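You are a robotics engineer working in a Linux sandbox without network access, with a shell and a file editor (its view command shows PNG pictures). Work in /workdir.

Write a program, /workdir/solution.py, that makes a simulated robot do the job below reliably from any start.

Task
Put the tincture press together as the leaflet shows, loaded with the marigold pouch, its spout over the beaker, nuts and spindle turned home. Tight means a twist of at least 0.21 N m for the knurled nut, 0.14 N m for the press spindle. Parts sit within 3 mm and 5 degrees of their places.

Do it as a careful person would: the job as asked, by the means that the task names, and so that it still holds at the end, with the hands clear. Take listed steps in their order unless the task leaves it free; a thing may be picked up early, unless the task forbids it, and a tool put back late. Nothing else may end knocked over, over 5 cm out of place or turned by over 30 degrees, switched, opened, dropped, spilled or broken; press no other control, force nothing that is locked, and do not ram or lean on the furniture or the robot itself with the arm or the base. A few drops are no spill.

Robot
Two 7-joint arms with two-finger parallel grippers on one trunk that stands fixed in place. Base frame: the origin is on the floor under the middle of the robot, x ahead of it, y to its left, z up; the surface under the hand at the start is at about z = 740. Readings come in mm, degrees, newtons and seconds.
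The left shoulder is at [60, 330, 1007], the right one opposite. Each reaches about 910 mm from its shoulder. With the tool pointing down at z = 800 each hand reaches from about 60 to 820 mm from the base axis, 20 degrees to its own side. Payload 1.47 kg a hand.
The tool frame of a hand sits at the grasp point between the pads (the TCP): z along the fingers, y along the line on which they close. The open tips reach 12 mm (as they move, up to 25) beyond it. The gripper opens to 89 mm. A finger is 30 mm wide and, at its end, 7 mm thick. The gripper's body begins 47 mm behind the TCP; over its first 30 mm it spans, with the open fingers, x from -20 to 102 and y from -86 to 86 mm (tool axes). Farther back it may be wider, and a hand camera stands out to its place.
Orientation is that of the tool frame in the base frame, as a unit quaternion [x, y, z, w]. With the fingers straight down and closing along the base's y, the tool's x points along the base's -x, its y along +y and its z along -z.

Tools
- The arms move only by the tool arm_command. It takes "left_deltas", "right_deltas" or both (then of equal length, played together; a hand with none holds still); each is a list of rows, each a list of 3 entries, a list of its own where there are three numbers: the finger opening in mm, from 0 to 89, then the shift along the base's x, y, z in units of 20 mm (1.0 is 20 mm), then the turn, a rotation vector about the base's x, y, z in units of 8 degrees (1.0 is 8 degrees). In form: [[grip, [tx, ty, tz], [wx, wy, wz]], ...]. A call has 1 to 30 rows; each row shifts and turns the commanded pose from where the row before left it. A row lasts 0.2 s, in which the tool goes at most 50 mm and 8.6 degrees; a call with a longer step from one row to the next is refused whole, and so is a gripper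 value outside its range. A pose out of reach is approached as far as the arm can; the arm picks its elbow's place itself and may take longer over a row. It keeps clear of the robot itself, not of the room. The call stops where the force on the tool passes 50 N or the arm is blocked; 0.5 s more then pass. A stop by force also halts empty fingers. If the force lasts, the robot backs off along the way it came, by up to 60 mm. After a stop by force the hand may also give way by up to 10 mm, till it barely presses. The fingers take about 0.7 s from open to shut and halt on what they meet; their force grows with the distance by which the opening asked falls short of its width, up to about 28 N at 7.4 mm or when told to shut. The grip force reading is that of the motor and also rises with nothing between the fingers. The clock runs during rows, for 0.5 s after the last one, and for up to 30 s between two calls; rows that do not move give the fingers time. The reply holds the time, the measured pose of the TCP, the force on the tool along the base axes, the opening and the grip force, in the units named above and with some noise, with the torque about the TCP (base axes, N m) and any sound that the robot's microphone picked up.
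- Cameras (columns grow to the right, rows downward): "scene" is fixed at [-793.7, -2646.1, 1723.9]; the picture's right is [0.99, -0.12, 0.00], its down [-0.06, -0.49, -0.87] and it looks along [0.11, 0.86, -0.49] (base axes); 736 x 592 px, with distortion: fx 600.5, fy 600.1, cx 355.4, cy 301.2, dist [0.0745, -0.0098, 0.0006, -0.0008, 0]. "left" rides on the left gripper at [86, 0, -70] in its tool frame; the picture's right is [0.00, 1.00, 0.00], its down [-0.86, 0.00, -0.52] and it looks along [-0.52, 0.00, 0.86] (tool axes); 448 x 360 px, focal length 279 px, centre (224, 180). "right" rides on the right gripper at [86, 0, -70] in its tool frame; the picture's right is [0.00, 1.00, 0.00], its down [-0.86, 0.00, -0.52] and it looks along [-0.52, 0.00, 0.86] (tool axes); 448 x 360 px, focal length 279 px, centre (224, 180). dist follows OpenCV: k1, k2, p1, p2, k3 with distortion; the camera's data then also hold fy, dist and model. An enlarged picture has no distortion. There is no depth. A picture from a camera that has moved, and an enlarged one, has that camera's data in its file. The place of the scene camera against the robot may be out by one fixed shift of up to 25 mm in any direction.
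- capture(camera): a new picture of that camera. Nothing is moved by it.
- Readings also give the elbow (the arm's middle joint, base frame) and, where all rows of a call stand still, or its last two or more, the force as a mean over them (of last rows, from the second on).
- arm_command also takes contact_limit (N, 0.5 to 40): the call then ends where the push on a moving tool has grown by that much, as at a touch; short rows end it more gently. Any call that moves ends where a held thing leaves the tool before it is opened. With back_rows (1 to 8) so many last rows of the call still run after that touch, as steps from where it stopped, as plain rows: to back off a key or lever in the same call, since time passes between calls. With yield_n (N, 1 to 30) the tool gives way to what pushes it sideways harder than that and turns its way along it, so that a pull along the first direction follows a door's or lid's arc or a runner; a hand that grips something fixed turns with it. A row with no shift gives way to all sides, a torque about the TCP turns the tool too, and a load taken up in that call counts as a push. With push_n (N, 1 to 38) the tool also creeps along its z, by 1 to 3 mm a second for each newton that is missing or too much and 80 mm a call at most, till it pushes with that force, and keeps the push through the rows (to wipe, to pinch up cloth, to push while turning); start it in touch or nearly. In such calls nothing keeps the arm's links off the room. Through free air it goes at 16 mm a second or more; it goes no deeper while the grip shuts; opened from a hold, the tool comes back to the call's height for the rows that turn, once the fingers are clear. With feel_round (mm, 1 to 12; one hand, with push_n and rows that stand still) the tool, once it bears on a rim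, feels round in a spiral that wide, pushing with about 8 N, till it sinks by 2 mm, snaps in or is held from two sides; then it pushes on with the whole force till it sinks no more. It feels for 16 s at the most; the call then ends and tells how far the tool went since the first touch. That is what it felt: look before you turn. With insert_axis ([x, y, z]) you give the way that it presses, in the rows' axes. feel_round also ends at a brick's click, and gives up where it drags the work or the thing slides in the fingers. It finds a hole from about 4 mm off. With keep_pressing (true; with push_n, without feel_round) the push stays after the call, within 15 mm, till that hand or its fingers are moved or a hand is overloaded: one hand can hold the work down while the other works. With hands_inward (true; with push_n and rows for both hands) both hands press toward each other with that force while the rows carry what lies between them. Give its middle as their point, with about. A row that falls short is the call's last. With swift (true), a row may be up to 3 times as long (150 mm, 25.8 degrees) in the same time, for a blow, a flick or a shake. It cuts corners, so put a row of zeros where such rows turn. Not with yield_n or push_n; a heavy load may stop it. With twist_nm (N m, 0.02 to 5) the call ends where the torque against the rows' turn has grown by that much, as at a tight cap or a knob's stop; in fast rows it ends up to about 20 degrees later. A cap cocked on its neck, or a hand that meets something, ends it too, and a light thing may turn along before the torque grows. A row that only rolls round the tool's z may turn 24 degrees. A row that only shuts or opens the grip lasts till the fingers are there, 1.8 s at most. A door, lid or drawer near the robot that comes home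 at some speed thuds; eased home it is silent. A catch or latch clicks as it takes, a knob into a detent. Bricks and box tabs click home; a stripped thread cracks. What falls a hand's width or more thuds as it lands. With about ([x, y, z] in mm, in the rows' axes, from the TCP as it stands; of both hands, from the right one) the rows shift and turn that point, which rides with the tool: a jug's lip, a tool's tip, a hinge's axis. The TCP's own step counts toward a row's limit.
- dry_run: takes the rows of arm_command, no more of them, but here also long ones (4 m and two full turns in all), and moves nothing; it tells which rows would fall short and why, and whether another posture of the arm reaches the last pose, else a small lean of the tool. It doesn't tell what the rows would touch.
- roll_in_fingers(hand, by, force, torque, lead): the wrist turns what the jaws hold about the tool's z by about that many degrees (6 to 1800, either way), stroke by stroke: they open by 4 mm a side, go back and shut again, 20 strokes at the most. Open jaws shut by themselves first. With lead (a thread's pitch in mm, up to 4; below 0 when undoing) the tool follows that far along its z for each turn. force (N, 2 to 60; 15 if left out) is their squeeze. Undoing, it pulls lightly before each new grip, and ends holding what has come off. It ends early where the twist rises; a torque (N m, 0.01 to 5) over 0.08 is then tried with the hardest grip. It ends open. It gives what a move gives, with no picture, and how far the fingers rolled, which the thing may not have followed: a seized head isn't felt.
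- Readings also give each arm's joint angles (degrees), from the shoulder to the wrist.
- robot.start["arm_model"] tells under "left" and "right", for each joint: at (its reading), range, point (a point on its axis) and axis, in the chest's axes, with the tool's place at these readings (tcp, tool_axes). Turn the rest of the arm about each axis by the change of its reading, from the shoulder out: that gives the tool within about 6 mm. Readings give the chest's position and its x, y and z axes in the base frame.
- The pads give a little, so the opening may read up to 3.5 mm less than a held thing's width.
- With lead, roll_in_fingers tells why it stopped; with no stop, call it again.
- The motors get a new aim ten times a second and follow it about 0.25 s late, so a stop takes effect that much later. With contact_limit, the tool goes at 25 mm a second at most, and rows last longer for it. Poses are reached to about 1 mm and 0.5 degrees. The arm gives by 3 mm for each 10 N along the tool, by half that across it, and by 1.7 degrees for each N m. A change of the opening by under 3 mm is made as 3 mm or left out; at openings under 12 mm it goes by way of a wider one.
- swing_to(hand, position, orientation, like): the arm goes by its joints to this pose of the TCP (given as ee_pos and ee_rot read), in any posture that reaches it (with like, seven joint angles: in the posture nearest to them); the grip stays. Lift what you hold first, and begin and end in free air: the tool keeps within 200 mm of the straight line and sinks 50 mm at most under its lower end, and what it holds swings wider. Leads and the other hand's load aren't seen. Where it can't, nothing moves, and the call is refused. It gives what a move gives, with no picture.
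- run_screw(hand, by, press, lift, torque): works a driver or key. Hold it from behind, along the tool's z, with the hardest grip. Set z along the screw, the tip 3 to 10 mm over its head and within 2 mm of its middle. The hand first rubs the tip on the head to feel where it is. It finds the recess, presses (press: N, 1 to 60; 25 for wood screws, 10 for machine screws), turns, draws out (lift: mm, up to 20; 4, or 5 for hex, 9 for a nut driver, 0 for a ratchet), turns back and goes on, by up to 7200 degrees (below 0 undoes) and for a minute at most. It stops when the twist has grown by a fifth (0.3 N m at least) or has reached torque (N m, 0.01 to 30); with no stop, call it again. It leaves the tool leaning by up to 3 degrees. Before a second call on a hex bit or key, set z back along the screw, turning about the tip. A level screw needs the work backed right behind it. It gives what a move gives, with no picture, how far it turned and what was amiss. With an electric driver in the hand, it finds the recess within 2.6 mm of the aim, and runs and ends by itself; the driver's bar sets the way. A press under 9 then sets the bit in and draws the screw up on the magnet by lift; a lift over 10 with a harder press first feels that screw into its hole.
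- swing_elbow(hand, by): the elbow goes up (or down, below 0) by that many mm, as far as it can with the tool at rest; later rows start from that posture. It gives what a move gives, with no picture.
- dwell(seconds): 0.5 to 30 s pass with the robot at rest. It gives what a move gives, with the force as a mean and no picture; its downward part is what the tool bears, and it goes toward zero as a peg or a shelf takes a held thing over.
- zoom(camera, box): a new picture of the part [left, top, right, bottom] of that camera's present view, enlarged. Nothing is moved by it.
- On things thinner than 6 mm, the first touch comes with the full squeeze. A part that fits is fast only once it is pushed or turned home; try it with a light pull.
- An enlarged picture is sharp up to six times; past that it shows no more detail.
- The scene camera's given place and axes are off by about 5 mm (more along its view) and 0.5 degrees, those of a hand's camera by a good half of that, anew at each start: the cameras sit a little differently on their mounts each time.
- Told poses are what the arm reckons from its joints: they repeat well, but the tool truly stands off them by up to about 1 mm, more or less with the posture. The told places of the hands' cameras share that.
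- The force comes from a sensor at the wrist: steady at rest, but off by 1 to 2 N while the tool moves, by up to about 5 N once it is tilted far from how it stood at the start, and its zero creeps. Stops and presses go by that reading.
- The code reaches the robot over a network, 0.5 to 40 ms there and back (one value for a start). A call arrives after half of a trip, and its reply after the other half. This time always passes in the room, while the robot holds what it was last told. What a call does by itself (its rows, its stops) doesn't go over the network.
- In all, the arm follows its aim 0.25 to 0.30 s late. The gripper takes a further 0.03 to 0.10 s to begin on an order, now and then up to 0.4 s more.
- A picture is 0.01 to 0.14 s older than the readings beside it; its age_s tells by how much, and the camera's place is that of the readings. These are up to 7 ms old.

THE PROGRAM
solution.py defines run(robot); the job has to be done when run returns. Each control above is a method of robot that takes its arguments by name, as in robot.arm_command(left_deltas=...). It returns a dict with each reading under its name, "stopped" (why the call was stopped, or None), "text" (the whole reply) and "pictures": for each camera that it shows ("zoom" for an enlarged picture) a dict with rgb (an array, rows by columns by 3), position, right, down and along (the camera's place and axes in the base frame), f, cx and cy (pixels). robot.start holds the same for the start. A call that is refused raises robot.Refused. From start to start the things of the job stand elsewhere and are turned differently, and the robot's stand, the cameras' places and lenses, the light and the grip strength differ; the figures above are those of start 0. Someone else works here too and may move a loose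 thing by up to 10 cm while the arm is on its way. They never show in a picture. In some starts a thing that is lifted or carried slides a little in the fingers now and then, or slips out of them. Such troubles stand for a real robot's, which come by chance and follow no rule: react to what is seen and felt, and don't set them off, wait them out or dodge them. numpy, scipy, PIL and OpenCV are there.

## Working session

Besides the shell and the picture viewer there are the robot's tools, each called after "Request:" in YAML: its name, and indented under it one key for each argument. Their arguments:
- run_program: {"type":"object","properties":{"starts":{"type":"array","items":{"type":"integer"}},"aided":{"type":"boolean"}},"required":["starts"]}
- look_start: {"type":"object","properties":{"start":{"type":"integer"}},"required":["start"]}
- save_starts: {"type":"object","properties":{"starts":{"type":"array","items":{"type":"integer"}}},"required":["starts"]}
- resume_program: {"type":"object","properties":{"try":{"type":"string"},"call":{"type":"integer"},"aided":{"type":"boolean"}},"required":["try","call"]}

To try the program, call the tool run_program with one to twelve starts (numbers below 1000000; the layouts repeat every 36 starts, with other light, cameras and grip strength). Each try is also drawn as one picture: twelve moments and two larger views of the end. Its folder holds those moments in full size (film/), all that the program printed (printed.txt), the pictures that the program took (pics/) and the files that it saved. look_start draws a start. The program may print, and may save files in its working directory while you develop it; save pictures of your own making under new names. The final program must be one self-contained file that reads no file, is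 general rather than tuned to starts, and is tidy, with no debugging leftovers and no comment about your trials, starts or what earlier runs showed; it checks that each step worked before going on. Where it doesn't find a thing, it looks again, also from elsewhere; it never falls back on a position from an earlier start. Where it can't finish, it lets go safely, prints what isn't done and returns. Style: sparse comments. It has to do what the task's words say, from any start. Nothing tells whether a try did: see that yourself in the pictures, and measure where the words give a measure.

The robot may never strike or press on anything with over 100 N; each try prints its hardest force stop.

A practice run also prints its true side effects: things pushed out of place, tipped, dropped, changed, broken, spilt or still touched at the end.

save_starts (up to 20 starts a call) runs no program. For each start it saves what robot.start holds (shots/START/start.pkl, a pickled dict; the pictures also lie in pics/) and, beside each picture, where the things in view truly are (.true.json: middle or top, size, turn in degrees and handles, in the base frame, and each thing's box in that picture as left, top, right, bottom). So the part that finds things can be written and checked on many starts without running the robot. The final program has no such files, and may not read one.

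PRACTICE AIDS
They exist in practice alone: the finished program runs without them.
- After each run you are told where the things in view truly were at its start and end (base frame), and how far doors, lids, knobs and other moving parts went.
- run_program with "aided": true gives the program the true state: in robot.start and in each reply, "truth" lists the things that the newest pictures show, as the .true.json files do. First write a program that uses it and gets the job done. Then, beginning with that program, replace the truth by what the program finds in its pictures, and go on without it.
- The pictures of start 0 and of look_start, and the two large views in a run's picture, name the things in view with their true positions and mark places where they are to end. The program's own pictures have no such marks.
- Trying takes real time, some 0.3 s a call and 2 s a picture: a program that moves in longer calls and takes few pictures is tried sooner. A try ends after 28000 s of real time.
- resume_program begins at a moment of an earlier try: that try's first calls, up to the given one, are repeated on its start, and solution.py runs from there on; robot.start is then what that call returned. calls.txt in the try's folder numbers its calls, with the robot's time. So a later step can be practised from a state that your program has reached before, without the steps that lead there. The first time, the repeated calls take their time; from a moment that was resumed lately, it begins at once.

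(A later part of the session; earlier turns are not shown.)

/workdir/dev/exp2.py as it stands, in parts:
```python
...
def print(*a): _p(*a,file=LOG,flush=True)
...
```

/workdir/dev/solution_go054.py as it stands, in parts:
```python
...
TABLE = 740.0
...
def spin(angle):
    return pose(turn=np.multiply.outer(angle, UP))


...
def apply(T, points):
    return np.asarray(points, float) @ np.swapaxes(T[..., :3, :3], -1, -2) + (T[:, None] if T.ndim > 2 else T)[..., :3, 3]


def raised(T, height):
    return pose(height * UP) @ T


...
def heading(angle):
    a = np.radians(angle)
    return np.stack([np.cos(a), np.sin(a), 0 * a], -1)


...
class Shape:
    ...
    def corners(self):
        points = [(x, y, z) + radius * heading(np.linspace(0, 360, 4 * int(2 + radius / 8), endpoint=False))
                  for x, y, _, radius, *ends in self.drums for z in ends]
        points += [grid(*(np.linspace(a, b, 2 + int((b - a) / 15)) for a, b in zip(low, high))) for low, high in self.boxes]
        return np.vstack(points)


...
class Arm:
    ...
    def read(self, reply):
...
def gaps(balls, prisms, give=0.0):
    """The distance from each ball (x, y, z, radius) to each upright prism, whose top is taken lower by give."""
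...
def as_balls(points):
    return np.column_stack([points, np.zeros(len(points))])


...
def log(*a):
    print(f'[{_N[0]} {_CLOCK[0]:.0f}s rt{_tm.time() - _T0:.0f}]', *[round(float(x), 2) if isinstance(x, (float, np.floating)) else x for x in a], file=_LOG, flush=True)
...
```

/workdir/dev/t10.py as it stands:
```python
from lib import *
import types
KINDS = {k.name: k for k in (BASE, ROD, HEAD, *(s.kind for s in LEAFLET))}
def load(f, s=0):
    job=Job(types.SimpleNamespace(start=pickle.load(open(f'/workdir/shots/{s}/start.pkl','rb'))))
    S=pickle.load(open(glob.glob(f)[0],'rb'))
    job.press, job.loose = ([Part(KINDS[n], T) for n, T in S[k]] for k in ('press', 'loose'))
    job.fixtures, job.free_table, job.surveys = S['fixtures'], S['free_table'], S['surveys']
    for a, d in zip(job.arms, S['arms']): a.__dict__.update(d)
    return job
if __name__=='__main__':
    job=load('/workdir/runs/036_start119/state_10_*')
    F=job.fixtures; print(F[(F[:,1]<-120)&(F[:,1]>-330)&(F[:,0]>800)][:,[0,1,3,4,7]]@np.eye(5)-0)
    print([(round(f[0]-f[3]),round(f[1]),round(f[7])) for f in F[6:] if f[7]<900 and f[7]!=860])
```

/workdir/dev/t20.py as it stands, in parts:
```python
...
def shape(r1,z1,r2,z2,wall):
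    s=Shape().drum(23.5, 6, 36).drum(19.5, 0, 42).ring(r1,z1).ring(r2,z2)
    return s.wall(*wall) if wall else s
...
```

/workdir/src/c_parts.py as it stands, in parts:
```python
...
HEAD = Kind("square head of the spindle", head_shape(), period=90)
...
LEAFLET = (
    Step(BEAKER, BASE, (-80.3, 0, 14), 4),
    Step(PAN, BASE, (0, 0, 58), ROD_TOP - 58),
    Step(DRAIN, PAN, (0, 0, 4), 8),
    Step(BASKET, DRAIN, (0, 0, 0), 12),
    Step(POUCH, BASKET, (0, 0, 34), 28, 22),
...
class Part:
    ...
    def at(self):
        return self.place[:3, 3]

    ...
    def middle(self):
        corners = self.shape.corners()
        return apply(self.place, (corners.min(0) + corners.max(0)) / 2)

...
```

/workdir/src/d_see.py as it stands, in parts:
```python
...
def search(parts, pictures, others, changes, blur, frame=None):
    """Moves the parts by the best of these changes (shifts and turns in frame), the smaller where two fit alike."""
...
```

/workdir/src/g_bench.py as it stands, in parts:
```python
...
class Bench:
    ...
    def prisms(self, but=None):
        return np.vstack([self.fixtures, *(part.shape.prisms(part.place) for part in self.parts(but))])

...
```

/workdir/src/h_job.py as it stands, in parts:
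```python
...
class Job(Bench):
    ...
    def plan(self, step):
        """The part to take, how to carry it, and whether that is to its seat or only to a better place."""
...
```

View /workdir/runs/057_start230/film.png

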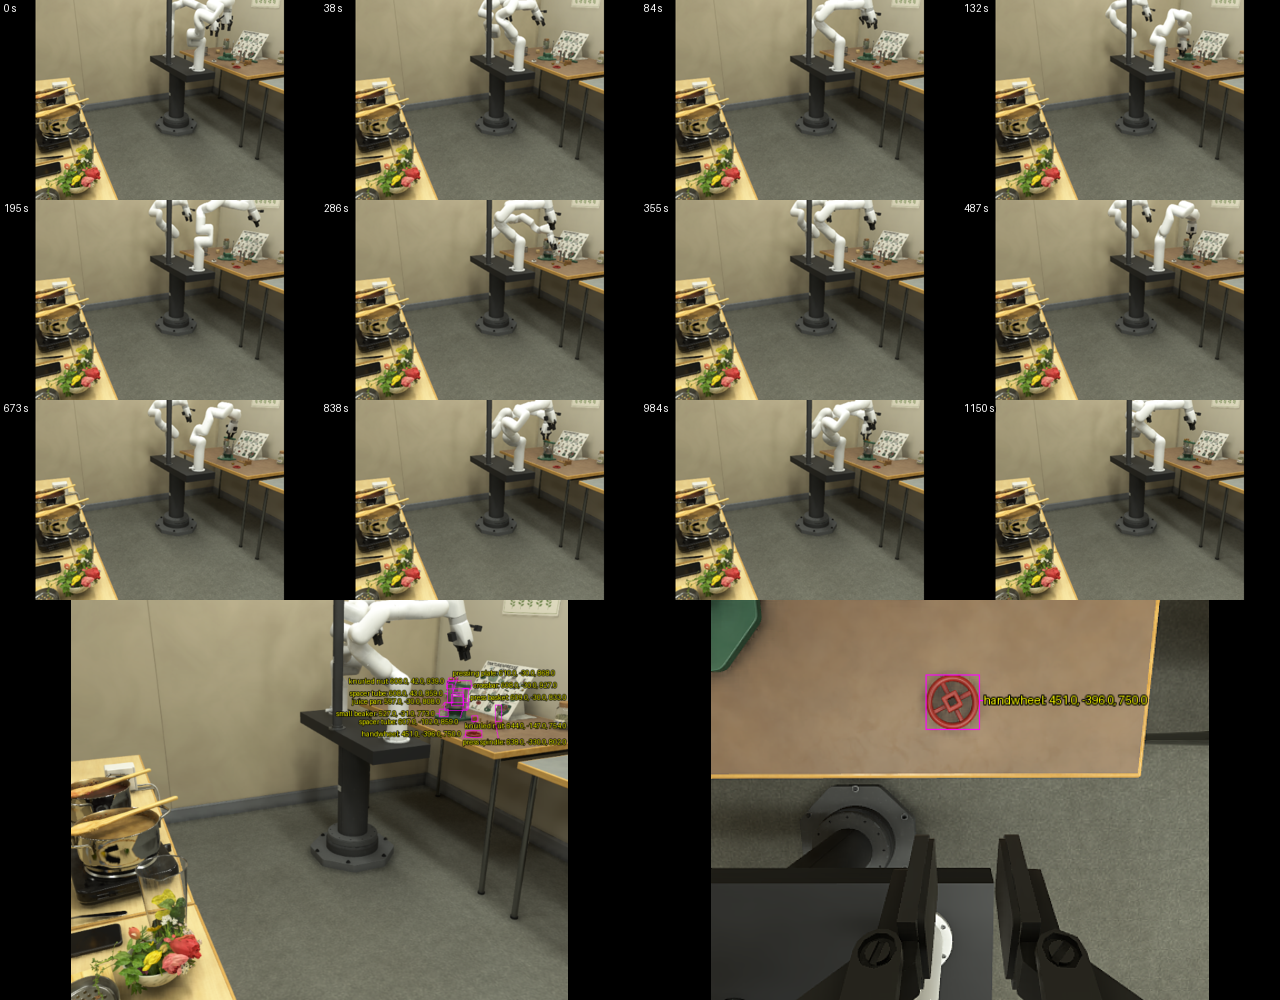

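```bash
cd /workdir && cmp solution.py dev/final_v1.py; ls runs/057_start230 runs/057_start230/film; ls runs/057_start230/pics | grep png | tail -30; tail -220 runs/057_start230/calls.txt | awk '{printf "%s:%s:%s ", $1,$2,$4}'
```

```text
runs/057_start230:
calls.txt
film
film.png
pics
printed.txt
solution.py

runs/057_start230/film:
00_0s.png
01_38s.png
02_84s.png
03_132s.png
04_195s.png
05_286s.png
06_355s.png
07_487s.png
08_673s.png
09_838s.png
10_984s.png
11_1150s.png
938_zoom.png
941_right.png
942_zoom.png
943_zoom.png
944_zoom.png
945_zoom.png
949_right.png
950_zoom.png
953_zoom.png
959_zoom.png
962_zoom.png
965_zoom.png
976_left.png
977_zoom.png
978_zoom.png
979_zoom.png
980_zoom.png
983_left.png
984_zoom.png
985_zoom.png
986_zoom.png
987_zoom.png
990_left.png
991_zoom.png
992_zoom.png
993_zoom.png
994_zoom.png
997_left.png
998_zoom.png
999_zoom.png
772:961.3:arm_command 773:962.2:arm_command 774:963.4:arm_command 775:964.6:arm_command 776:965.8:arm_command 777:966.9:arm_command 778:968.1:arm_command 779:969.3:arm_command 780:970.4:arm_command 781:971.6:arm_command 782:972.8:arm_command 783:973.9:arm_command 784:975.1:arm_command 785:976.3:arm_command 786:977.5:arm_command 787:978.6:arm_command 788:979.8:arm_command 789:981.0:arm_command 790:982.1:arm_command 791:983.3:arm_command 792:984.5:arm_command 793:985.7:arm_command 794:986.9:arm_command 795:988.0:arm_command 796:989.2:arm_command 797:990.4:arm_command 798:991.5:arm_command 799:992.7:arm_command 800:993.9:arm_command 801:995.1:arm_command 802:996.2:arm_command 803:997.4:arm_command 804:998.6:arm_command 805:999.5:arm_command 806:1000.9:arm_command 807:1001.0:dry_run 808:1004.6:arm_command 809:1004.6:dry_run 810:1007.8:arm_command 811:1008.5:arm_command 812:1008.6:capture 813:1008.6:zoom 814:1008.7:dry_run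 815:1010.5:arm_command 816:1010.5:zoom 817:1010.5:dry_run 818:1013.9:arm_command 819:1015.7:swing_to 820:1015.7:dry_run 821:1019.1:arm_command 822:1020.0:arm_command 823:1020.1:zoom 824:1021.5:arm_command 825:1024.7:arm_command 826:1024.7:zoom 827:1026.0:arm_command 828:1028.1:arm_command 829:1028.8:arm_command 830:1029.6:arm_command 831:1031.2:arm_command 832:1031.2:dry_run 833:1034.6:arm_command 834:1034.6:dry_run 835:1037.4:arm_command 836:1037.4:capture 837:1037.4:zoom 838:1037.5:zoom 839:1037.5:zoom 840:1037.5:zoom 841:1037.6:dry_run 842:1040.3:arm_command 843:1040.3:capture 844:1040.4:zoom 845:1040.4:zoom 846:1040.4:zoom 847:1040.5:zoom 848:1040.5:dry_run 849:1043.1:arm_command 850:1043.1:capture 851:1043.1:zoom 852:1043.2:zoom 853:1043.2:zoom 854:1043.2:zoom 855:1043.3:dry_run 856:1046.0:arm_command 857:1046.0:capture 858:1046.1:zoom 859:1046.1:zoom 860:1046.1:zoom 861:1046.2:zoom 862:1046.2:dry_run 863:1048.0:arm_command 864:1048.0:dry_run 865:1050.8:arm_command 866:1050.8:capture 867:1050.8:zoom 868:1050.9:zoom 869:1050.9:zoom 870:1050.9:zoom 871:1051.0:dry_run 872:1053.8:arm_command 873:1053.8:capture 874:1053.8:zoom 875:1053.9:zoom 876:1053.9:zoom 877:1053.9:zoom 878:1054.0:dry_run 879:1056.5:arm_command 880:1056.5:capture 881:1056.6:zoom 882:1056.6:zoom 883:1056.6:zoom 884:1056.7:zoom 885:1056.7:dry_run 886:1059.5:arm_command 887:1059.5:capture 888:1059.5:zoom 889:1059.6:zoom 890:1059.6:zoom 891:1059.6:zoom 892:1061.7:dry_run 893:1064.8:arm_command 894:1065.8:arm_command 895:1065.8:capture 896:1065.9:zoom 897:1066.0:dry_run 898:1067.7:arm_command 899:1067.8:zoom 900:1067.8:dry_run 901:1071.2:arm_command 902:1071.2:dry_run 903:1074.6:arm_command 904:1075.6:arm_command 905:1075.6:zoom 906:1077.4:arm_command 907:1080.6:arm_command 908:1080.6:zoom 909:1082.3:arm_command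 910:1084.8:arm_command 911:1084.9:zoom 912:1085.0:dry_run 913:1087.4:arm_command 914:1088.1:arm_command 915:1088.9:arm_command 916:1088.9:dry_run 917:1092.2:arm_command 918:1097.2:swing_to 919:1097.2:dry_run 920:1100.0:arm_command 921:1100.0:capture 922:1100.0:zoom 923:1100.0:zoom 924:1100.1:zoom 925:1100.1:zoom 926:1100.1:dry_run 927:1102.9:arm_command 928:1102.9:capture 929:1103.0:zoom 930:1103.0:zoom 931:1103.0:zoom 932:1103.0:zoom 933:1103.1:dry_run 934:1105.7:arm_command 935:1105.7:capture 936:1105.7:zoom 937:1105.7:zoom 938:1105.8:zoom 939:1105.8:zoom 940:1105.8:dry_run 941:1108.6:arm_command 942:1108.6:capture 943:1108.6:zoom 944:1108.7:zoom 945:1108.7:zoom 946:1108.7:zoom 947:1108.8:dry_run 948:1110.5:arm_command 949:1110.6:dry_run 950:1113.3:arm_command 951:1113.4:capture 952:1113.4:zoom 953:1113.4:zoom 954:1113.5:zoom 955:1113.5:zoom 956:1113.5:dry_run 957:1116.3:arm_command 958:1116.3:capture 959:1116.3:zoom 960:1116.3:zoom 961:1116.4:zoom 962:1116.4:zoom 963:1116.4:dry_run 964:1119.0:arm_command 965:1119.0:capture 966:1119.1:zoom 967:1119.1:zoom 968:1119.1:zoom 969:1119.2:zoom 970:1119.2:dry_run 971:1122.2:arm_command 972:1122.2:capture 973:1122.2:zoom 974:1122.3:zoom 975:1122.3:zoom 976:1122.3:zoom 977:1126.8:arm_command 978:1127.6:arm_command 979:1129.8:arm_command 980:1130.6:arm_command 981:1132.8:arm_command 982:1133.6:arm_command 983:1135.8:arm_command 984:1136.6:arm_command 985:1138.8:arm_command 986:1139.5:arm_command 987:1141.8:arm_command 988:1142.5:arm_command 989:1142.6:dry_run 990:1144.3:arm_command 991:1149.6:swing_to 
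```

```bash
cd /workdir && ls runs/057_start230/pics | grep png | sort -n | tail -42 | tr '\n' ' '; python - <<'EOF'
import cv2,glob,os,numpy as np
fs=sorted(glob.glob('runs/057_start230/pics/*.png'),key=lambda f:int(os.path.basename(f).split('_')[0]))
fs=[f for f in fs if 'right' in f][-4:]
print(fs)
ims=[cv2.resize(cv2.imread(f),(672,540)) for f in fs]
cv2.imwrite('pics/v230.png',np.vstack([np.hstack(ims[:2]),np.hstack(ims[2:])]))
EOF
```

```text
962_zoom.png 965_zoom.png 976_left.png 977_zoom.png 978_zoom.png 979_zoom.png 980_zoom.png 983_left.png 984_zoom.png 985_zoom.png 986_zoom.png 987_zoom.png 990_left.png 991_zoom.png 992_zoom.png 993_zoom.png 994_zoom.png 997_left.png 998_zoom.png 999_zoom.png 1000_zoom.png 1001_zoom.png 1006_right.png 1007_zoom.png 1008_zoom.png 1009_zoom.png 1010_zoom.png 1013_right.png 1014_zoom.png 1015_zoom.png 1016_zoom.png 1017_zoom.png 1020_right.png 1021_zoom.png 1022_zoom.png 1023_zoom.png 1024_zoom.png 1027_right.png 1028_zoom.png 1029_zoom.png 1030_zoom.png 1031_zoom.png ['runs/057_start230/pics/1006_right.png', 'runs/057_start230/pics/1013_right.png', 'runs/057_start230/pics/1020_right.png', 'runs/057_start230/pics/1027_right.png']
```

View /workdir/pics/v230.png

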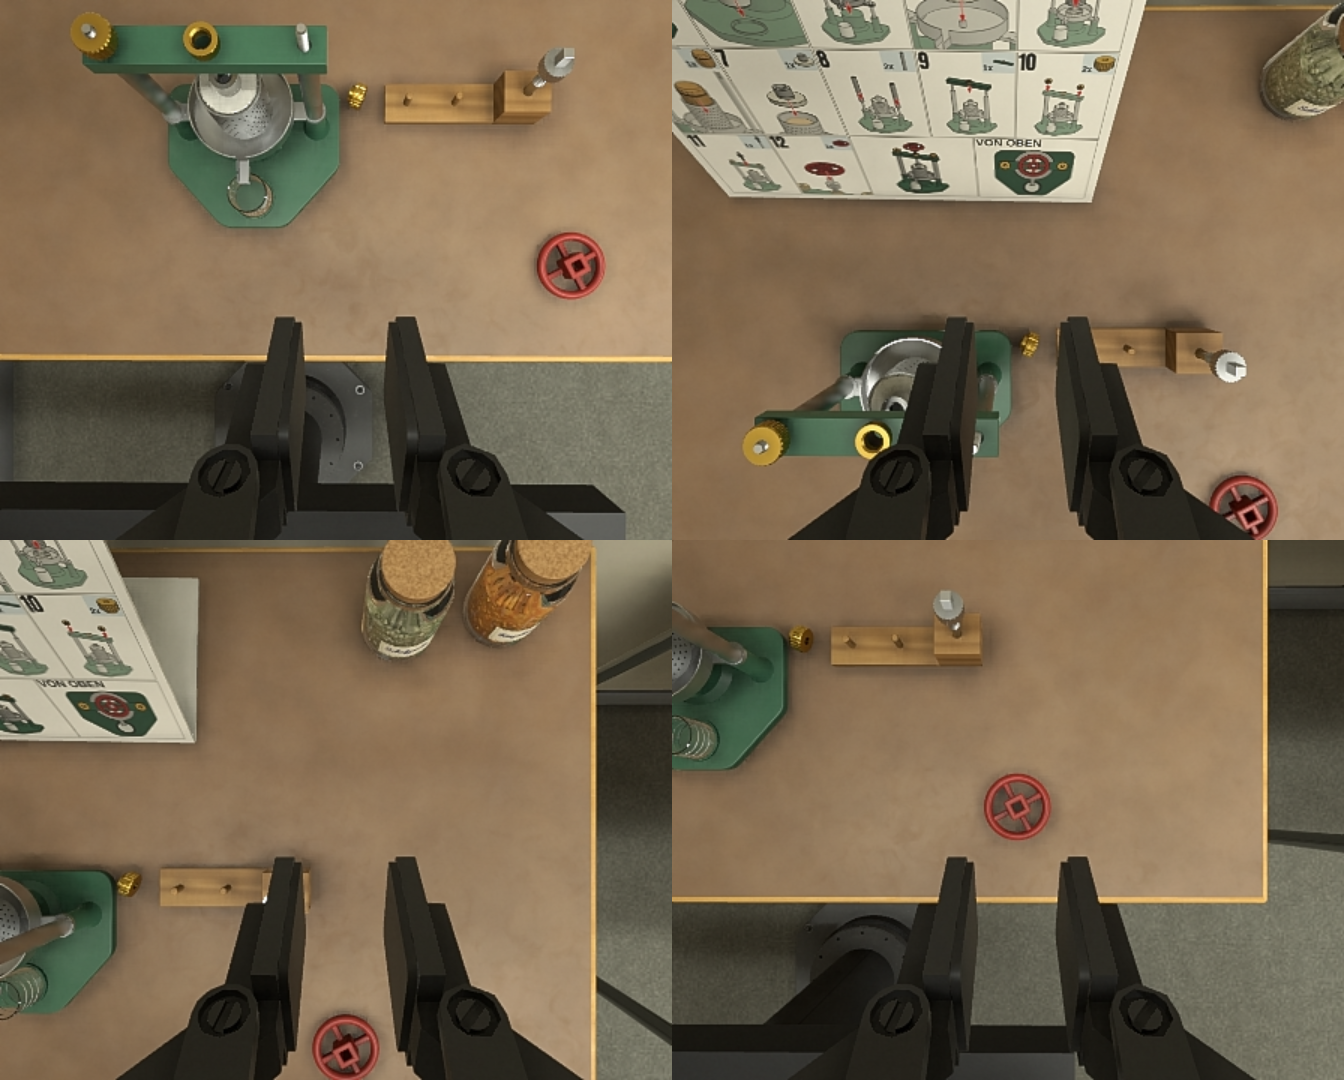

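```bash
cd /workdir && cat dev/t45.py; echo ------; cat dev/view.py | head -40; nproc; ls runs/054_start65/state_*
```

```text
from t10 import *
import time
def hop(job,arm,goal):
    arm.aim=route(arm,goal,job.prisms())[-1]
import lib
for f in sorted(sum((glob.glob(f'/workdir/runs/{a}/state_0_*') for a in sys.argv[1:]),[])):
    job=load(f); S=np.array([p.at for p in job.parts()]); F=job.free_table; F[:,3]*=((F[:,:3]>S.min(0)-10)&(F[:,:3]<S.max(0)+10))[:,:2].all(1); line=f'{f.split("/")[3]} {job.press[0].at[:2].astype(int)} F{len(job.fixtures)} '; t0=time.process_time(); cost=[0]
    lib.log=lambda *a: cost.__setitem__(0,a[3]) if a[0]=='PLAN' else None
    for st in LEAFLET:
        k=st.kind
        if st.onto is HEAD: job.press.append(Part(HEAD,raised(job.press[-1].place,99)@spin(20)))
        try:
            for _ in range(3):
                part,c,direct=job.plan(st); arm=c.arm; arm.gap=arm.opening=c.width+PLAY
                if cost[0]>60 or not direct: line+=f"{k.name.split()[-1][:4]} {arm.hand[0]}{tool_angles(c.hold)[1]:.0f} w{c.width}:{cost[0]:.0f}{'' if direct else ' RELAY'+str(c.target[:2,3].astype(int))} "
                for a in job.arms: a.aim=a.rest
                if direct:
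                    over=raised(c.target,job.rise(st))@c.hold; g=job.guides(st)
                    for stand in ([stood_back(over)] if len(g)==1 else [stood_back(pose((r.at-over[:3,3])*(1,1,0))@over) for r in g]): hop(job,arm,stand)
                    hop(job,arm,raised(c.target,st.depth+25)@c.hold)
                hop(job,arm,raised(c.source@c.hold,HOVER))
                job.loose.remove(part); arm.load,arm.grasp=part,inverse(c.hold); arm.gap=arm.opening=c.width; arm.aim=raised(c.source@c.hold,k.lift)
                if direct: hop(job,arm,stood_back(over)); hop(job,arm,over)
                else: hop(job,arm,raised(c.target,k.lift)@c.hold)
                arm.load=None; part.place=raised(c.target,-st.sink*direct); (job.press if direct else job.loose).append(part)
                if direct: break
            if st.pitch:
                a,start,sweep=best_stroke(job.arms,part,job.prisms(but=part))
                if sweep<100: line+=f'sweep {k.name[-3:]} {a.hand[0]}{sweep} '
                a.aim=a.rest; hop(job,a,raised(start,35+st.sink))
        except Trouble as e:
            line+=f'!!! {k.name}: {e} '
            for a in job.arms: a.load=None
            job.press.append(Part(k,raised(job.seat(st),-st.sink)))
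    print(line,f'{time.process_time()-t0:.0f}s',flush=True)
------
from lib import *
KINDS = {k.name: k for k in (BASE, ROD, HEAD, *(s.kind for s in LEAFLET))}
def getk(f,arm=None):
    p=kept(f,arm); d=pickle.load(open(f,'rb'))
    p.parts=[Part(KINDS[n],T) for n,T in (p.extra or [])]
    if d.get('load'):
        n,g=d['load']; same=[q for q in p.parts if q.kind.name==n and length(q.at-(p.tool@g)[:3,3])<15]
        p.load,p.grasp=(same[0] if same else Part(KINDS[n],p.tool@g)),g
    return p
if __name__=='__main__':
    ims=[]
    for k in sys.argv[3:]:
        for f in sorted(glob.glob(f'/workdir/runs/{sys.argv[1]}/k{k}*.pkl')):
            p=getk(f); up=float(sys.argv[2])
            im=overlay(p,p.edges_of(p.parts)[0],up=up) if p.parts else p.rgb.copy()
            cv2.putText(im,f.split('/')[-1][:-4],(4,14),0,.5,(255,255,0),1); ims.append(im)
    tile(ims,'/tmp/a.png')
2
runs/054_start65/state_0_103.pkl
runs/054_start65/state_10_602.pkl
runs/054_start65/state_10s_633.pkl
runs/054_start65/state_11_753.pkl
runs/054_start65/state_11s_785.pkl
runs/054_start65/state_12_857.pkl
runs/054_start65/state_13_895.pkl
runs/054_start65/state_1_140.pkl
runs/054_start65/state_2_189.pkl
runs/054_start65/state_3_222.pkl
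runs/054_start65/state_4_254.pkl
runs/054_start65/state_5_293.pkl
runs/054_start65/state_6_325.pkl
runs/054_start65/state_7_356.pkl
runs/054_start65/state_8_392.pkl
runs/054_start65/state_9_437.pkl
runs/054_start65/state_9s_464.pkl
```

```bash
cd /workdir && python - <<'EOF'
import glob,re
for f in sorted(glob.glob('runs/0[3-5]*/log.txt')):
    L=open(f).read().split('\n')
    for i,l in enumerate(L):
        if 'TROUBLE' in l and 'slipped' in l:
            prev=[m for m in L[:i] if ' PLAN ' in m]
            nxt=[m for m in L[i+1:] if ' PLAN ' in m or 'FAIL' in m]
            src=re.findall(r'\[([^\]]*)\]',prev[-1])[3] if prev and len(re.findall(r'\[([^\]]*)\]',prev[-1]))>3 else ''
            hands=re.findall(r'array\(\[([^\]]*)\]',l)
            hand=hands[0 if prev and ' left ' in prev[-1] else 1] if len(hands)>1 else ''
            n=nxt[0] if nxt else ''
            g=re.findall(r'\[([^\]]*)\]',n)
            print(f[5:-8], re.search(r"the (.*) slipped",l).group(1)[:10],'| src',' '.join(src.split()),'| hand',' '.join(hand.replace(',',' ').split()),'| next',' '.join(g[3].split()) if len(g)>3 else n[:30], n.split()[-2] if n else '', 'inf' if ' inf ' in n else '')
EOF
```

```text
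036_start115 beaker | src 485.04 32.63 740. | hand 486.3 31.8 831.5 | next [1048 550s rt570] FAIL Traceba call 
036_start118 crossbar | src 848.22 -251.66 740. | hand 620.4 179.7 793.6 | next 621.59 185.89 740. 20.24 
036_start119 juice pan | src 518.81 135.57 740. | hand 492.9 179.8 803.7 | next 518.08 138.05 740. -79.49 
036_start126 knurled nu | src 445.69 -207.66 740. | hand 443.3 -207.8 815.3 | next 817.37 -165.11 740. 92.04 
036_start141 juice pan | src 506.11 415.95 740. | hand 656.6 138.3 972.5 | next [1412 1045s rt1181] FAIL Trace call 
039_start110 juice pan | src 581.19 180.37 740.81 | hand 536.8 161.4 818.9 | next 580.39 180.9 740. -29.86 
039_start110 juice pan | src 580.39 180.9 740. | hand 538.1 161. 817.8 | next 575.91 177.57 740. -29.77 
041_start153 knurled nu | src 517.37 -168.68 740. | hand 537.2 -90.8 888.7 | next 519.91 -242.55 740. 143.66 
042_start19 press spin | src  | hand  | next   
042_start19 press spin | src  | hand  | next   
042_start4 marigold p | src  | hand  | next   
043_start24 knurled nu | src 301.96 -199.94 740. | hand 301.9 -198.8 812.8 | next 301.56 -198.87 740. 0.0 
043_start28 pressing p | src 283.6 85.28 740. | hand 282.3 84.3 799. | next 282.69 84.12 740. 0.0 
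044_start25 marigold p | src  | hand  | next   
044_start25 marigold p | src  | hand  | next   
045_start29 marigold p | src  | hand  | next 397. 5.84 740. 0.0 
045_start31 drain plat | src 747.75 204.57 740. | hand 745. 208.7 791. | next 749.32 204.94 740. 0.0 
045_start31 marigold p | src 532.94 338.59 740. | hand 560.5 226.7 917.9 | next 546.22 306.67 740. 0.0 
045_start32 marigold p | src  | hand  | next 458.25 -46.13 740. 0.0 
045_start32 juice pan | src 497.02 564.58 740. | hand 522.8 518.5 974.7 | next 527.7 521.92 740. 0.0 
045_start36 marigold p | src  | hand  | next 363. -181.26 740. 0.0 
045_start38 marigold p | src  | hand  | next 501.85 -92.96 740. 0.0 
045_start38 beaker | src 501.85 -92.96 740. | hand 515.7 -85.9 897.2 | next 579.41 -84.59 740. 0.0 
045_start38 juice pan | src 577.39 281.01 740. | hand 603.6 264.4 855.8 | next 579.01 270.93 740. 0.0 
046_start46 marigold p | src 824.21 181.54 740. | hand 819.4 183.4 840.1 | next 819.64 181.98 740. 0.0 
046_start46 marigold p | src 825.11 262.51 740. | hand 820.5 263.9 837.8 | next 826.39 258.4 740. 0.0 
046_start48 drain plat | src 566.2 288.3 740. | hand 534. 224.4 992.4 | next 536.98 238.32 740. 0.0 
047_start42 drain plat | src 662.58 108.16 740. | hand 660.6 108.5 790. | next 661.29 110.65 740. 0.0 
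047_start42 marigold p | src 591.55 190.44 740. | hand 531.6 24.8 1022.3 | next 533.5 232.42 763.5 90.0 
047_start46 juice pan | src 608.35 300.49 740. | hand 583.2 342.2 809.4 | next 607.84 300.38 740. 0.0 
047_start47 juice pan | src 518.84 135.61 740. | hand 513.4 126.9 998.2 | next 507.71 122.77 740. 0.0 
047_start47 drain plat | src 533.92 50.75 740. | hand 533.8 51.6 798.6 | next 529.19 49.67 740. 0.0 
047_start47 marigold p | src 674.68 164.91 740. | hand 674.3 170.7 830.5 | next 675.26 163.92 740. 0.0 
054_start66 handwheel | src 517.75 -222.36 740. | hand 518.6 -211.7 922.4 | next 521.1 -215.42 740. 0.0 
054_start68 marigold p | src 727.28 203.21 740. | hand 687.6 192.2 1020.2 | next 729.31 208.47 740. 0.0 
054_start68 pressing p | src 537.04 427.82 740. | hand 537.4 427.2 820. | next 536.67 428.72 740. 0.0 
```

```bash
cd /workdir/dev && cat t10.py | head -40; head -30 lib.py | cut -c1-200
```

```text
from lib import *
import types
KINDS = {k.name: k for k in (BASE, ROD, HEAD, *(s.kind for s in LEAFLET))}
def load(f, s=0):
    job=Job(types.SimpleNamespace(start=pickle.load(open(f'/workdir/shots/{s}/start.pkl','rb'))))
    S=pickle.load(open(glob.glob(f)[0],'rb'))
    job.press, job.loose = ([Part(KINDS[n], T) for n, T in S[k]] for k in ('press', 'loose'))
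    job.fixtures, job.free_table, job.surveys = S['fixtures'], S['free_table'], S['surveys']
    for a, d in zip(job.arms, S['arms']): a.__dict__.update(d)
    return job
if __name__=='__main__':
    job=load('/workdir/runs/036_start119/state_10_*')
    F=job.fixtures; print(F[(F[:,1]<-120)&(F[:,1]>-330)&(F[:,0]>800)][:,[0,1,3,4,7]]@np.eye(5)-0)
    print([(round(f[0]-f[3]),round(f[1]),round(f[7])) for f in F[6:] if f[7]<900 and f[7]!=860])
import glob,pickle,sys
sys.path.insert(0,'/workdir/dev')
for _f in sorted(glob.glob('/workdir/src/*.py')): exec(compile(open(_f).read(),_f,'exec'))
from rect import tile
def log(*a): pass
def keep(*a): pass
def off(p): return ""
np.set_printoptions(suppress=True,precision=2,linewidth=170)
def loadpic(f,mount=None):
    d=pickle.load(open(f,'rb')); T=np.eye(4); T[:3,:3]=Rotation.from_quat(d['ee_rot']).as_matrix(); T[:3,3]=d['ee_pos']
    return Picture(d,T,d['gap'],mount)
def overlay(pic,pts,col=(0,255,255),up=2,im=None,gamma=0.7):
    if im is None: im=cv2.resize((255*(pic.rgb/255.)**gamma).astype(np.uint8),None,fx=up,fy=up,interpolation=cv2.INTER_CUBIC)
    for u,v in pic.project(pts): cv2.circle(im,(int(((u+.5)*up-.5)*8),int(((v+.5)*up-.5)*8)),8,col,-1,cv2.LINE_AA,3)
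    return im
def loadmosaic(f,mount=None):
    d=pickle.load(open(f,'rb')); T=np.eye(4); T[:3,:3]=Rotation.from_quat(d['ee_rot']).as_matrix(); T[:3,3]=d['ee_pos']
    d['rgb']=np.vstack([np.hstack([cv2.imdecode(t['rgb'],1) for t in r]) for r in d['tiles']])
    return Picture(d,T,d['gap'],mount)
class FakeArm:
    def __init__(s,hand='left'): s.hand=hand; s.mount=np.eye(4); s.table_tint=np.zeros(2); s.tool=np.eye(4); s.gap=89; s.load=s.grasp=None
def kept(f,arm=None):
    d=pickle.load(open(f,'rb'))
    if arm is None: arm=FakeArm(d['hand']); arm.mount=d['mount']; arm.table_tint=d['tint']
    arm.camera=inverse(d['tool'])@d['told']; arm.gap=d['gap']; t=d['told']; arm.tool=d['tool']
    p=Picture(dict(rgb=cv2.imdecode(d['png'],1),f=d['f'],cx=d['centre'][0]+.5,cy=d['centre'][1]+.5,right=t[:3,0],down=t[:3,1],along=t[:3,2],position=t[:3,3]),arm)
    p.gap0=d['gap']; p.extra=d.get('extra'); return p
def vec(T): return np.r_[T[:3,3],Rotation.from_matrix(T[:3,:3]).as_rotvec(degrees=True)]
```

```bash
cd /workdir/dev && cat > t46.py <<'EOF'
from t10 import *
import time
def load2(f):
    job=load(f); S=pickle.load(open(f,'rb')); job.racks=[Part(KINDS[n],T) for n,T in S['racks']]
    for a in job.arms: a.aim=a.rest; a.load=None
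    return job
def sample_case(f,k,rng):
    job=load2(f); st=LEAFLET[k]; kind=st.kind
    if st.onto is HEAD: job.press.append(Part(HEAD,raised(job.press[-1].place,99)@spin(20)))
    part=[p for p in job.loose if p.kind is kind][0]; src=part.at.copy()
    for _ in range(200):
        lying=bool(kind.lies) and (rng.random()<0.5 or kind.rack is not None)
        tilt=rng.choice(kind.lies) if lying else 0
        to=src+heading(rng.uniform(0,360))*rng.uniform(20,150 if lying else 100)
        T=kind.lying(tilt,rng.uniform(0,360),to)
        c=apply(T,kind.shape.corners()); c[:,2]=TABLE
        P=job.prisms(but=part).copy(); P[:,6]=0
        if gaps(as_balls(c),P).min()>1 and c[:,0].min()>job.press[0].at[0]-250:
            part.place=T; job.loose=[p for p in job.loose if p.kind is not kind or p is part]
            return job,st,part,tilt
if __name__=='__main__':
    rng=np.random.default_rng(int(sys.argv[1])); out=[]; stat=collections.defaultdict(lambda:[0,0])
    runs=sorted(glob.glob('/workdir/runs/054_*')); t0=time.time()
    while time.time()-t0<float(sys.argv[2]):
        k=int(rng.integers(13)); f=glob.glob(f'{rng.choice(runs)}/state_{k}_*')[0]
        case=sample_case(f,k,rng)
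        if not case: continue
        job,st,part,tilt=case
        try: job.plan(st); ok=True
        except Trouble as e: ok=False
        stat[st.kind.name,float(tilt)][0]+=1; stat[st.kind.name,float(tilt)][1]+=not ok
        if not ok:
            out.append((f,k,part.place)); print(f.split('/')[3],st.kind.name,tilt,'rel',(part.middle-job.press[0].at)[:2].round(),'abs',part.middle[:2].round(),flush=True)
    for key in sorted(stat): print(key,stat[key])
    pickle.dump(out,open(f'/workdir/dev/stuck{sys.argv[1]}.pkl','wb'))
EOF
export OMP_NUM_THREADS=1; (python t46.py 1 520 > /tmp/o1.txt 2>&1 &) ; python t46.py 2 520 > /tmp/o2.txt 2>&1; sleep 20; cat /tmp/o1.txt /tmp/o2.txt | grep -v "^(" | sort -k2 | cut -c1-110 | head -120; cat /tmp/o1.txt /tmp/o2.txt | grep "^(" | sort
```

```text
054_start68 beaker 90 rel [-108. -281.] abs [ 500. -161.]
054_start68 beaker 90 rel [-110. -172.] abs [498. -52.]
054_start65 beaker 90 rel [-128. -229.] abs [ 480. -109.]
054_start67 beaker 90 rel [-145.  -41.] abs [ 563. -121.]
054_start108 beaker 90 rel [-158.   -0.] abs [400. -80.]
054_start65 beaker 90 rel [-172.  -69.] abs [436.  51.]
054_start65 beaker 90 rel [-173.  -80.] abs [435.  40.]
054_start74 beaker 90 rel [-175.    8.] abs [533. -22.]
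054_start65 beaker 90 rel [-192. -142.] abs [415. -22.]
054_start66 beaker 90 rel [-213.  -62.] abs [445.   9.]
054_start71 crossbar 0 rel [ 129. -118.] abs [ 786. -197.]
054_start74 crossbar 0 rel [ 224. -199.] abs [ 932. -229.]
054_start74 drain plate 0 rel [ 80. -87.] abs [ 788. -117.]
054_start74 drain plate 0 rel [111. -40.] abs [818. -70.]
054_start66 drain plate 0 rel [150. 206.] abs [808. 276.]
054_start74 drain plate 0 rel [165.  -9.] abs [873. -39.]
054_start74 drain plate 0 rel [95. 28.] abs [803.  -2.]
054_start74 drain plate 180 rel [ 94. -48.] abs [801. -78.]
054_start74 drain plate 180 rel [104. -66.] abs [812. -96.]
054_start67 drain plate 180 rel [107. 209.] abs [816. 130.]
054_start74 drain plate 180 rel [112. -22.] abs [820. -52.]
054_start74 drain plate 180 rel [139.   1.] abs [847. -29.]
054_start74 drain plate 180 rel [148. -31.] abs [856. -61.]
054_start74 drain plate 180 rel [153. -72.] abs [ 860. -102.]
054_start74 drain plate 90 rel [  65. -150.] abs [ 773. -180.]
054_start74 drain plate 90 rel [ 164. -126.] abs [ 872. -156.]
054_start70 drain plate 90 rel [ 56. 105.] abs [763. 224.]
054_start67 drain plate 90 rel [ 90. 157.] abs [799.  77.]
054_start70 drain plate 90 rel [ 91. 224.] abs [798. 343.]
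054_start74 drain plate 90 rel [112. -38.] abs [820. -68.]
054_start74 drain plate 90 rel [123.  -9.] abs [831. -39.]
054_start67 drain plate 90 rel [124. 333.] abs [833. 253.]
054_start67 drain plate 90 rel [135. 400.] abs [844. 320.]
054_start74 drain plate 90 rel [136. -81.] abs [ 844. -110.]
054_start66 drain plate 90 rel [148. 246.] abs [806. 316.]
054_start66 drain plate 90 rel [149.  44.] abs [807. 114.]
054_start74 drain plate 90 rel [82. -7.] abs [790. -36.]
054_start74 drain plate 90 rel [87. 12.] abs [795. -17.]
054_start74 drain plate 90 rel [96. -9.] abs [804. -39.]
054_start109 knurled nut 0 rel [ 130. -164.] abs [ 688. -194.]
054_start67 knurled nut 0 rel [ 221. -218.] abs [ 929. -298.]
054_start67 knurled nut 0 rel [ 221. -221.] abs [ 929. -301.]
054_start65 knurled nut 0 rel [ 221. -242.] abs [ 829. -122.]
054_start67 knurled nut 0 rel [ 224. -196.] abs [ 932. -276.]
054_start67 knurled nut 0 rel [ 226. -153.] abs [ 934. -233.]
054_start67 knurled nut 0 rel [ 227. -226.] abs [ 935. -306.]
054_start67 knurled nut 0 rel [ 228. -215.] abs [ 936. -295.]
054_start67 knurled nut 0 rel [ 236. -174.] abs [ 944. -254.]
054_start71 knurled nut 180 rel [  42. -340.] abs [ 700. -420.]
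054_start71 knurled nut 180 rel [ -11. -317.] abs [ 647. -396.]
054_start67 knurled nut 180 rel [ 208. -142.] abs [ 916. -222.]
054_start70 knurled nut 90 rel [   6. -347.] abs [ 714. -228.]
054_start66 knurled nut 90 rel [  -2. -117.] abs [656. -47.]
054_start74 knurled nut 90 rel [  37. -340.] abs [ 745. -370.]
054_start109 knurled nut 90 rel [  66. -210.] abs [ 624. -240.]
054_start66 knurled nut 90 rel [  70. -247.] abs [ 728. -177.]
054_start74 knurled nut 90 rel [  71. -361.] abs [ 780. -391.]
054_start67 knurled nut 90 rel [  73. -179.] abs [ 782. -259.]
054_start74 knurled nut 90 rel [  77. -467.] abs [ 785. -497.]
054_start71 knurled nut 90 rel [  78. -284.] abs [ 736. -363.]
054_start70 knurled nut 90 rel [  86. -336.] abs [ 794. -217.]
054_start65 knurled nut 90 rel [  87. -313.] abs [ 695. -193.]
054_start74 knurled nut 90 rel [  94. -283.] abs [ 802. -313.]
054_start74 knurled nut 90 rel [ -17. -496.] abs [ 691. -526.]
054_start66 knurled nut 90 rel [ -57. -101.] abs [601. -30.]
054_start71 knurled nut 90 rel [ -63. -117.] abs [ 594. -197.]
054_start109 knurled nut 90 rel [ 119. -105.] abs [ 677. -135.]
054_start67 knurled nut 90 rel [ 120. -227.] abs [ 828. -307.]
054_start109 knurled nut 90 rel [ 122. -221.] abs [ 680. -251.]
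054_start71 knurled nut 90 rel [ 140. -296.] abs [ 798. -376.]
054_start65 knurled nut 90 rel [ 145. -147.] abs [753. -27.]
054_start71 knurled nut 90 rel [ 146. -278.] abs [ 804. -357.]
054_start67 knurled nut 90 rel [ 155. -328.] abs [ 863. -408.]
054_start65 knurled nut 90 rel [ 167. -194.] abs [775. -74.]
054_start67 knurled nut 90 rel [ 173. -185.] abs [ 881. -265.]
054_start74 knurled nut 90 rel [ 184. -429.] abs [ 892. -459.]
054_start67 knurled nut 90 rel [ 191. -302.] abs [ 899. -382.]
054_start67 knurled nut 90 rel [ 211. -200.] abs [ 920. -280.]
054_start67 knurled nut 90 rel [ 227. -270.] abs [ 935. -350.]
054_start65 knurled nut 90 rel [ 239. -235.] abs [ 847. -116.]
054_start66 knurled nut 90 rel [ 67. -52.] abs [725.  19.]
054_start70 marigold pouch 0 rel [175. 180.] abs [884. 299.]
054_start66 marigold pouch 0 rel [196. 289.] abs [854. 360.]
054_start70 marigold pouch 0 rel [213. 191.] abs [921. 310.]
054_start70 marigold pouch 0 rel [219. 228.] abs [927. 347.]
054_start70 marigold pouch 0 rel [228. 214.] abs [936. 333.]
054_start66 marigold pouch 0 rel [258. 339.] abs [915. 410.]
054_start74 marigold pouch 90 rel [126. 409.] abs [834. 379.]
054_start68 marigold pouch 90 rel [128.  57.] abs [736. 178.]
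054_start70 marigold pouch 90 rel [139. 318.] abs [848. 437.]
054_start74 marigold pouch 90 rel [155. 400.] abs [863. 370.]
054_start70 marigold pouch 90 rel [158. 250.] abs [867. 370.]
054_start71 marigold pouch 90 rel [159. 387.] abs [817. 307.]
054_start68 marigold pouch 90 rel [165.  10.] abs [773. 130.]
054_start70 marigold pouch 90 rel [191. 226.] abs [900. 346.]
054_start70 marigold pouch 90 rel [192. 255.] abs [901. 374.]
054_start108 marigold pouch 90 rel [251. 533.] abs [809. 453.]
054_start70 press basket 90 rel [ 55. 423.] abs [763. 543.]
054_start70 press basket 90 rel [ 71. 470.] abs [779. 589.]
054_start67 press basket 90 rel [ 96. 107.] abs [804.  28.]
054_start67 press basket 90 rel [ 97. 223.] abs [805. 143.]
054_start67 press basket 90 rel [ 98. 257.] abs [806. 177.]
054_start108 press basket 90 rel [ 98. 407.] abs [657. 327.]
054_start70 press basket 90 rel [ 99. 432.] abs [807. 551.]
054_start70 press basket 90 rel [-39. 449.] abs [669. 569.]
054_start70 press basket 90 rel [114. 281.] abs [822. 401.]
054_start68 press basket 90 rel [127. 236.] abs [736. 356.]
054_start66 press basket 90 rel [133. 194.] abs [791. 264.]
054_start66 press basket 90 rel [133. 407.] abs [791. 477.]
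054_start109 press basket 90 rel [254. 311.] abs [812. 281.]
054_start108 press basket 90 rel [261. 395.] abs [819. 315.]
054_start108 press basket 90 rel [263. 399.] abs [822. 319.]
054_start108 press basket 90 rel [283. 379.] abs [841. 298.]
054_start66 press spindle 84.3 rel [  -5. -299.] abs [ 652. -229.]
054_start67 press spindle 84.3 rel [  69. -193.] abs [ 777. -273.]
054_start67 press spindle 84.3 rel [  72. -427.] abs [ 779. -507.]
054_start108 press spindle 84.3 rel [  90. -404.] abs [ 647. -484.]
054_start74 press spindle 84.3 rel [  95. -278.] abs [ 804. -308.]
054_start71 press spindle 84.3 rel [  99. -356.] abs [ 756. -435.]
054_start71 press spindle 84.3 rel [ -10. -322.] abs [ 647. -402.]
('beaker', 0.0) [42, 0]
('beaker', 0.0) [50, 0]
('beaker', 90.0) [32, 2]
('beaker', 90.0) [39, 8]
('crossbar', 0.0) [80, 0]
('crossbar', 0.0) [97, 2]
('drain plate', 0.0) [34, 1]
('drain plate', 0.0) [52, 4]
('drain plate', 180.0) [23, 4]
('drain plate', 180.0) [24, 3]
('drain plate', 90.0) [17, 9]
('drain plate', 90.0) [22, 6]
('handwheel', 0.0) [101, 0]
('handwheel', 0.0) [79, 0]
('juice pan', 0.0) [85, 0]
('juice pan', 0.0) [93, 0]
('knurled nut', 0.0) [77, 5]
('knurled nut', 0.0) [92, 4]
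('knurled nut', 180.0) [44, 2]
('knurled nut', 180.0) [46, 1]
('knurled nut', 90.0) [48, 16]
('knurled nut', 90.0) [57, 14]
('marigold pouch', 0.0) [44, 2]
('marigold pouch', 0.0) [49, 4]
('marigold pouch', 90.0) [35, 5]
('marigold pouch', 90.0) [43, 5]
('press basket', 0.0) [35, 0]
('press basket', 0.0) [44, 0]
('press basket', 90.0) [40, 7]
('press basket', 90.0) [48, 9]
('press spindle', 84.3) [77, 10]
('press spindle', 84.3) [94, 14]
('pressing plate', 0.0) [52, 0]
('pressing plate', 0.0) [63, 0]
('pressing plate', 131.0) [21, 3]
('pressing plate', 131.0) [21, 3]
('pressing plate', 180.0) [14, 0]
('pressing plate', 180.0) [29, 0]
('spacer tube', 90.0) [180, 59]
('spacer tube', 90.0) [190, 64]
```

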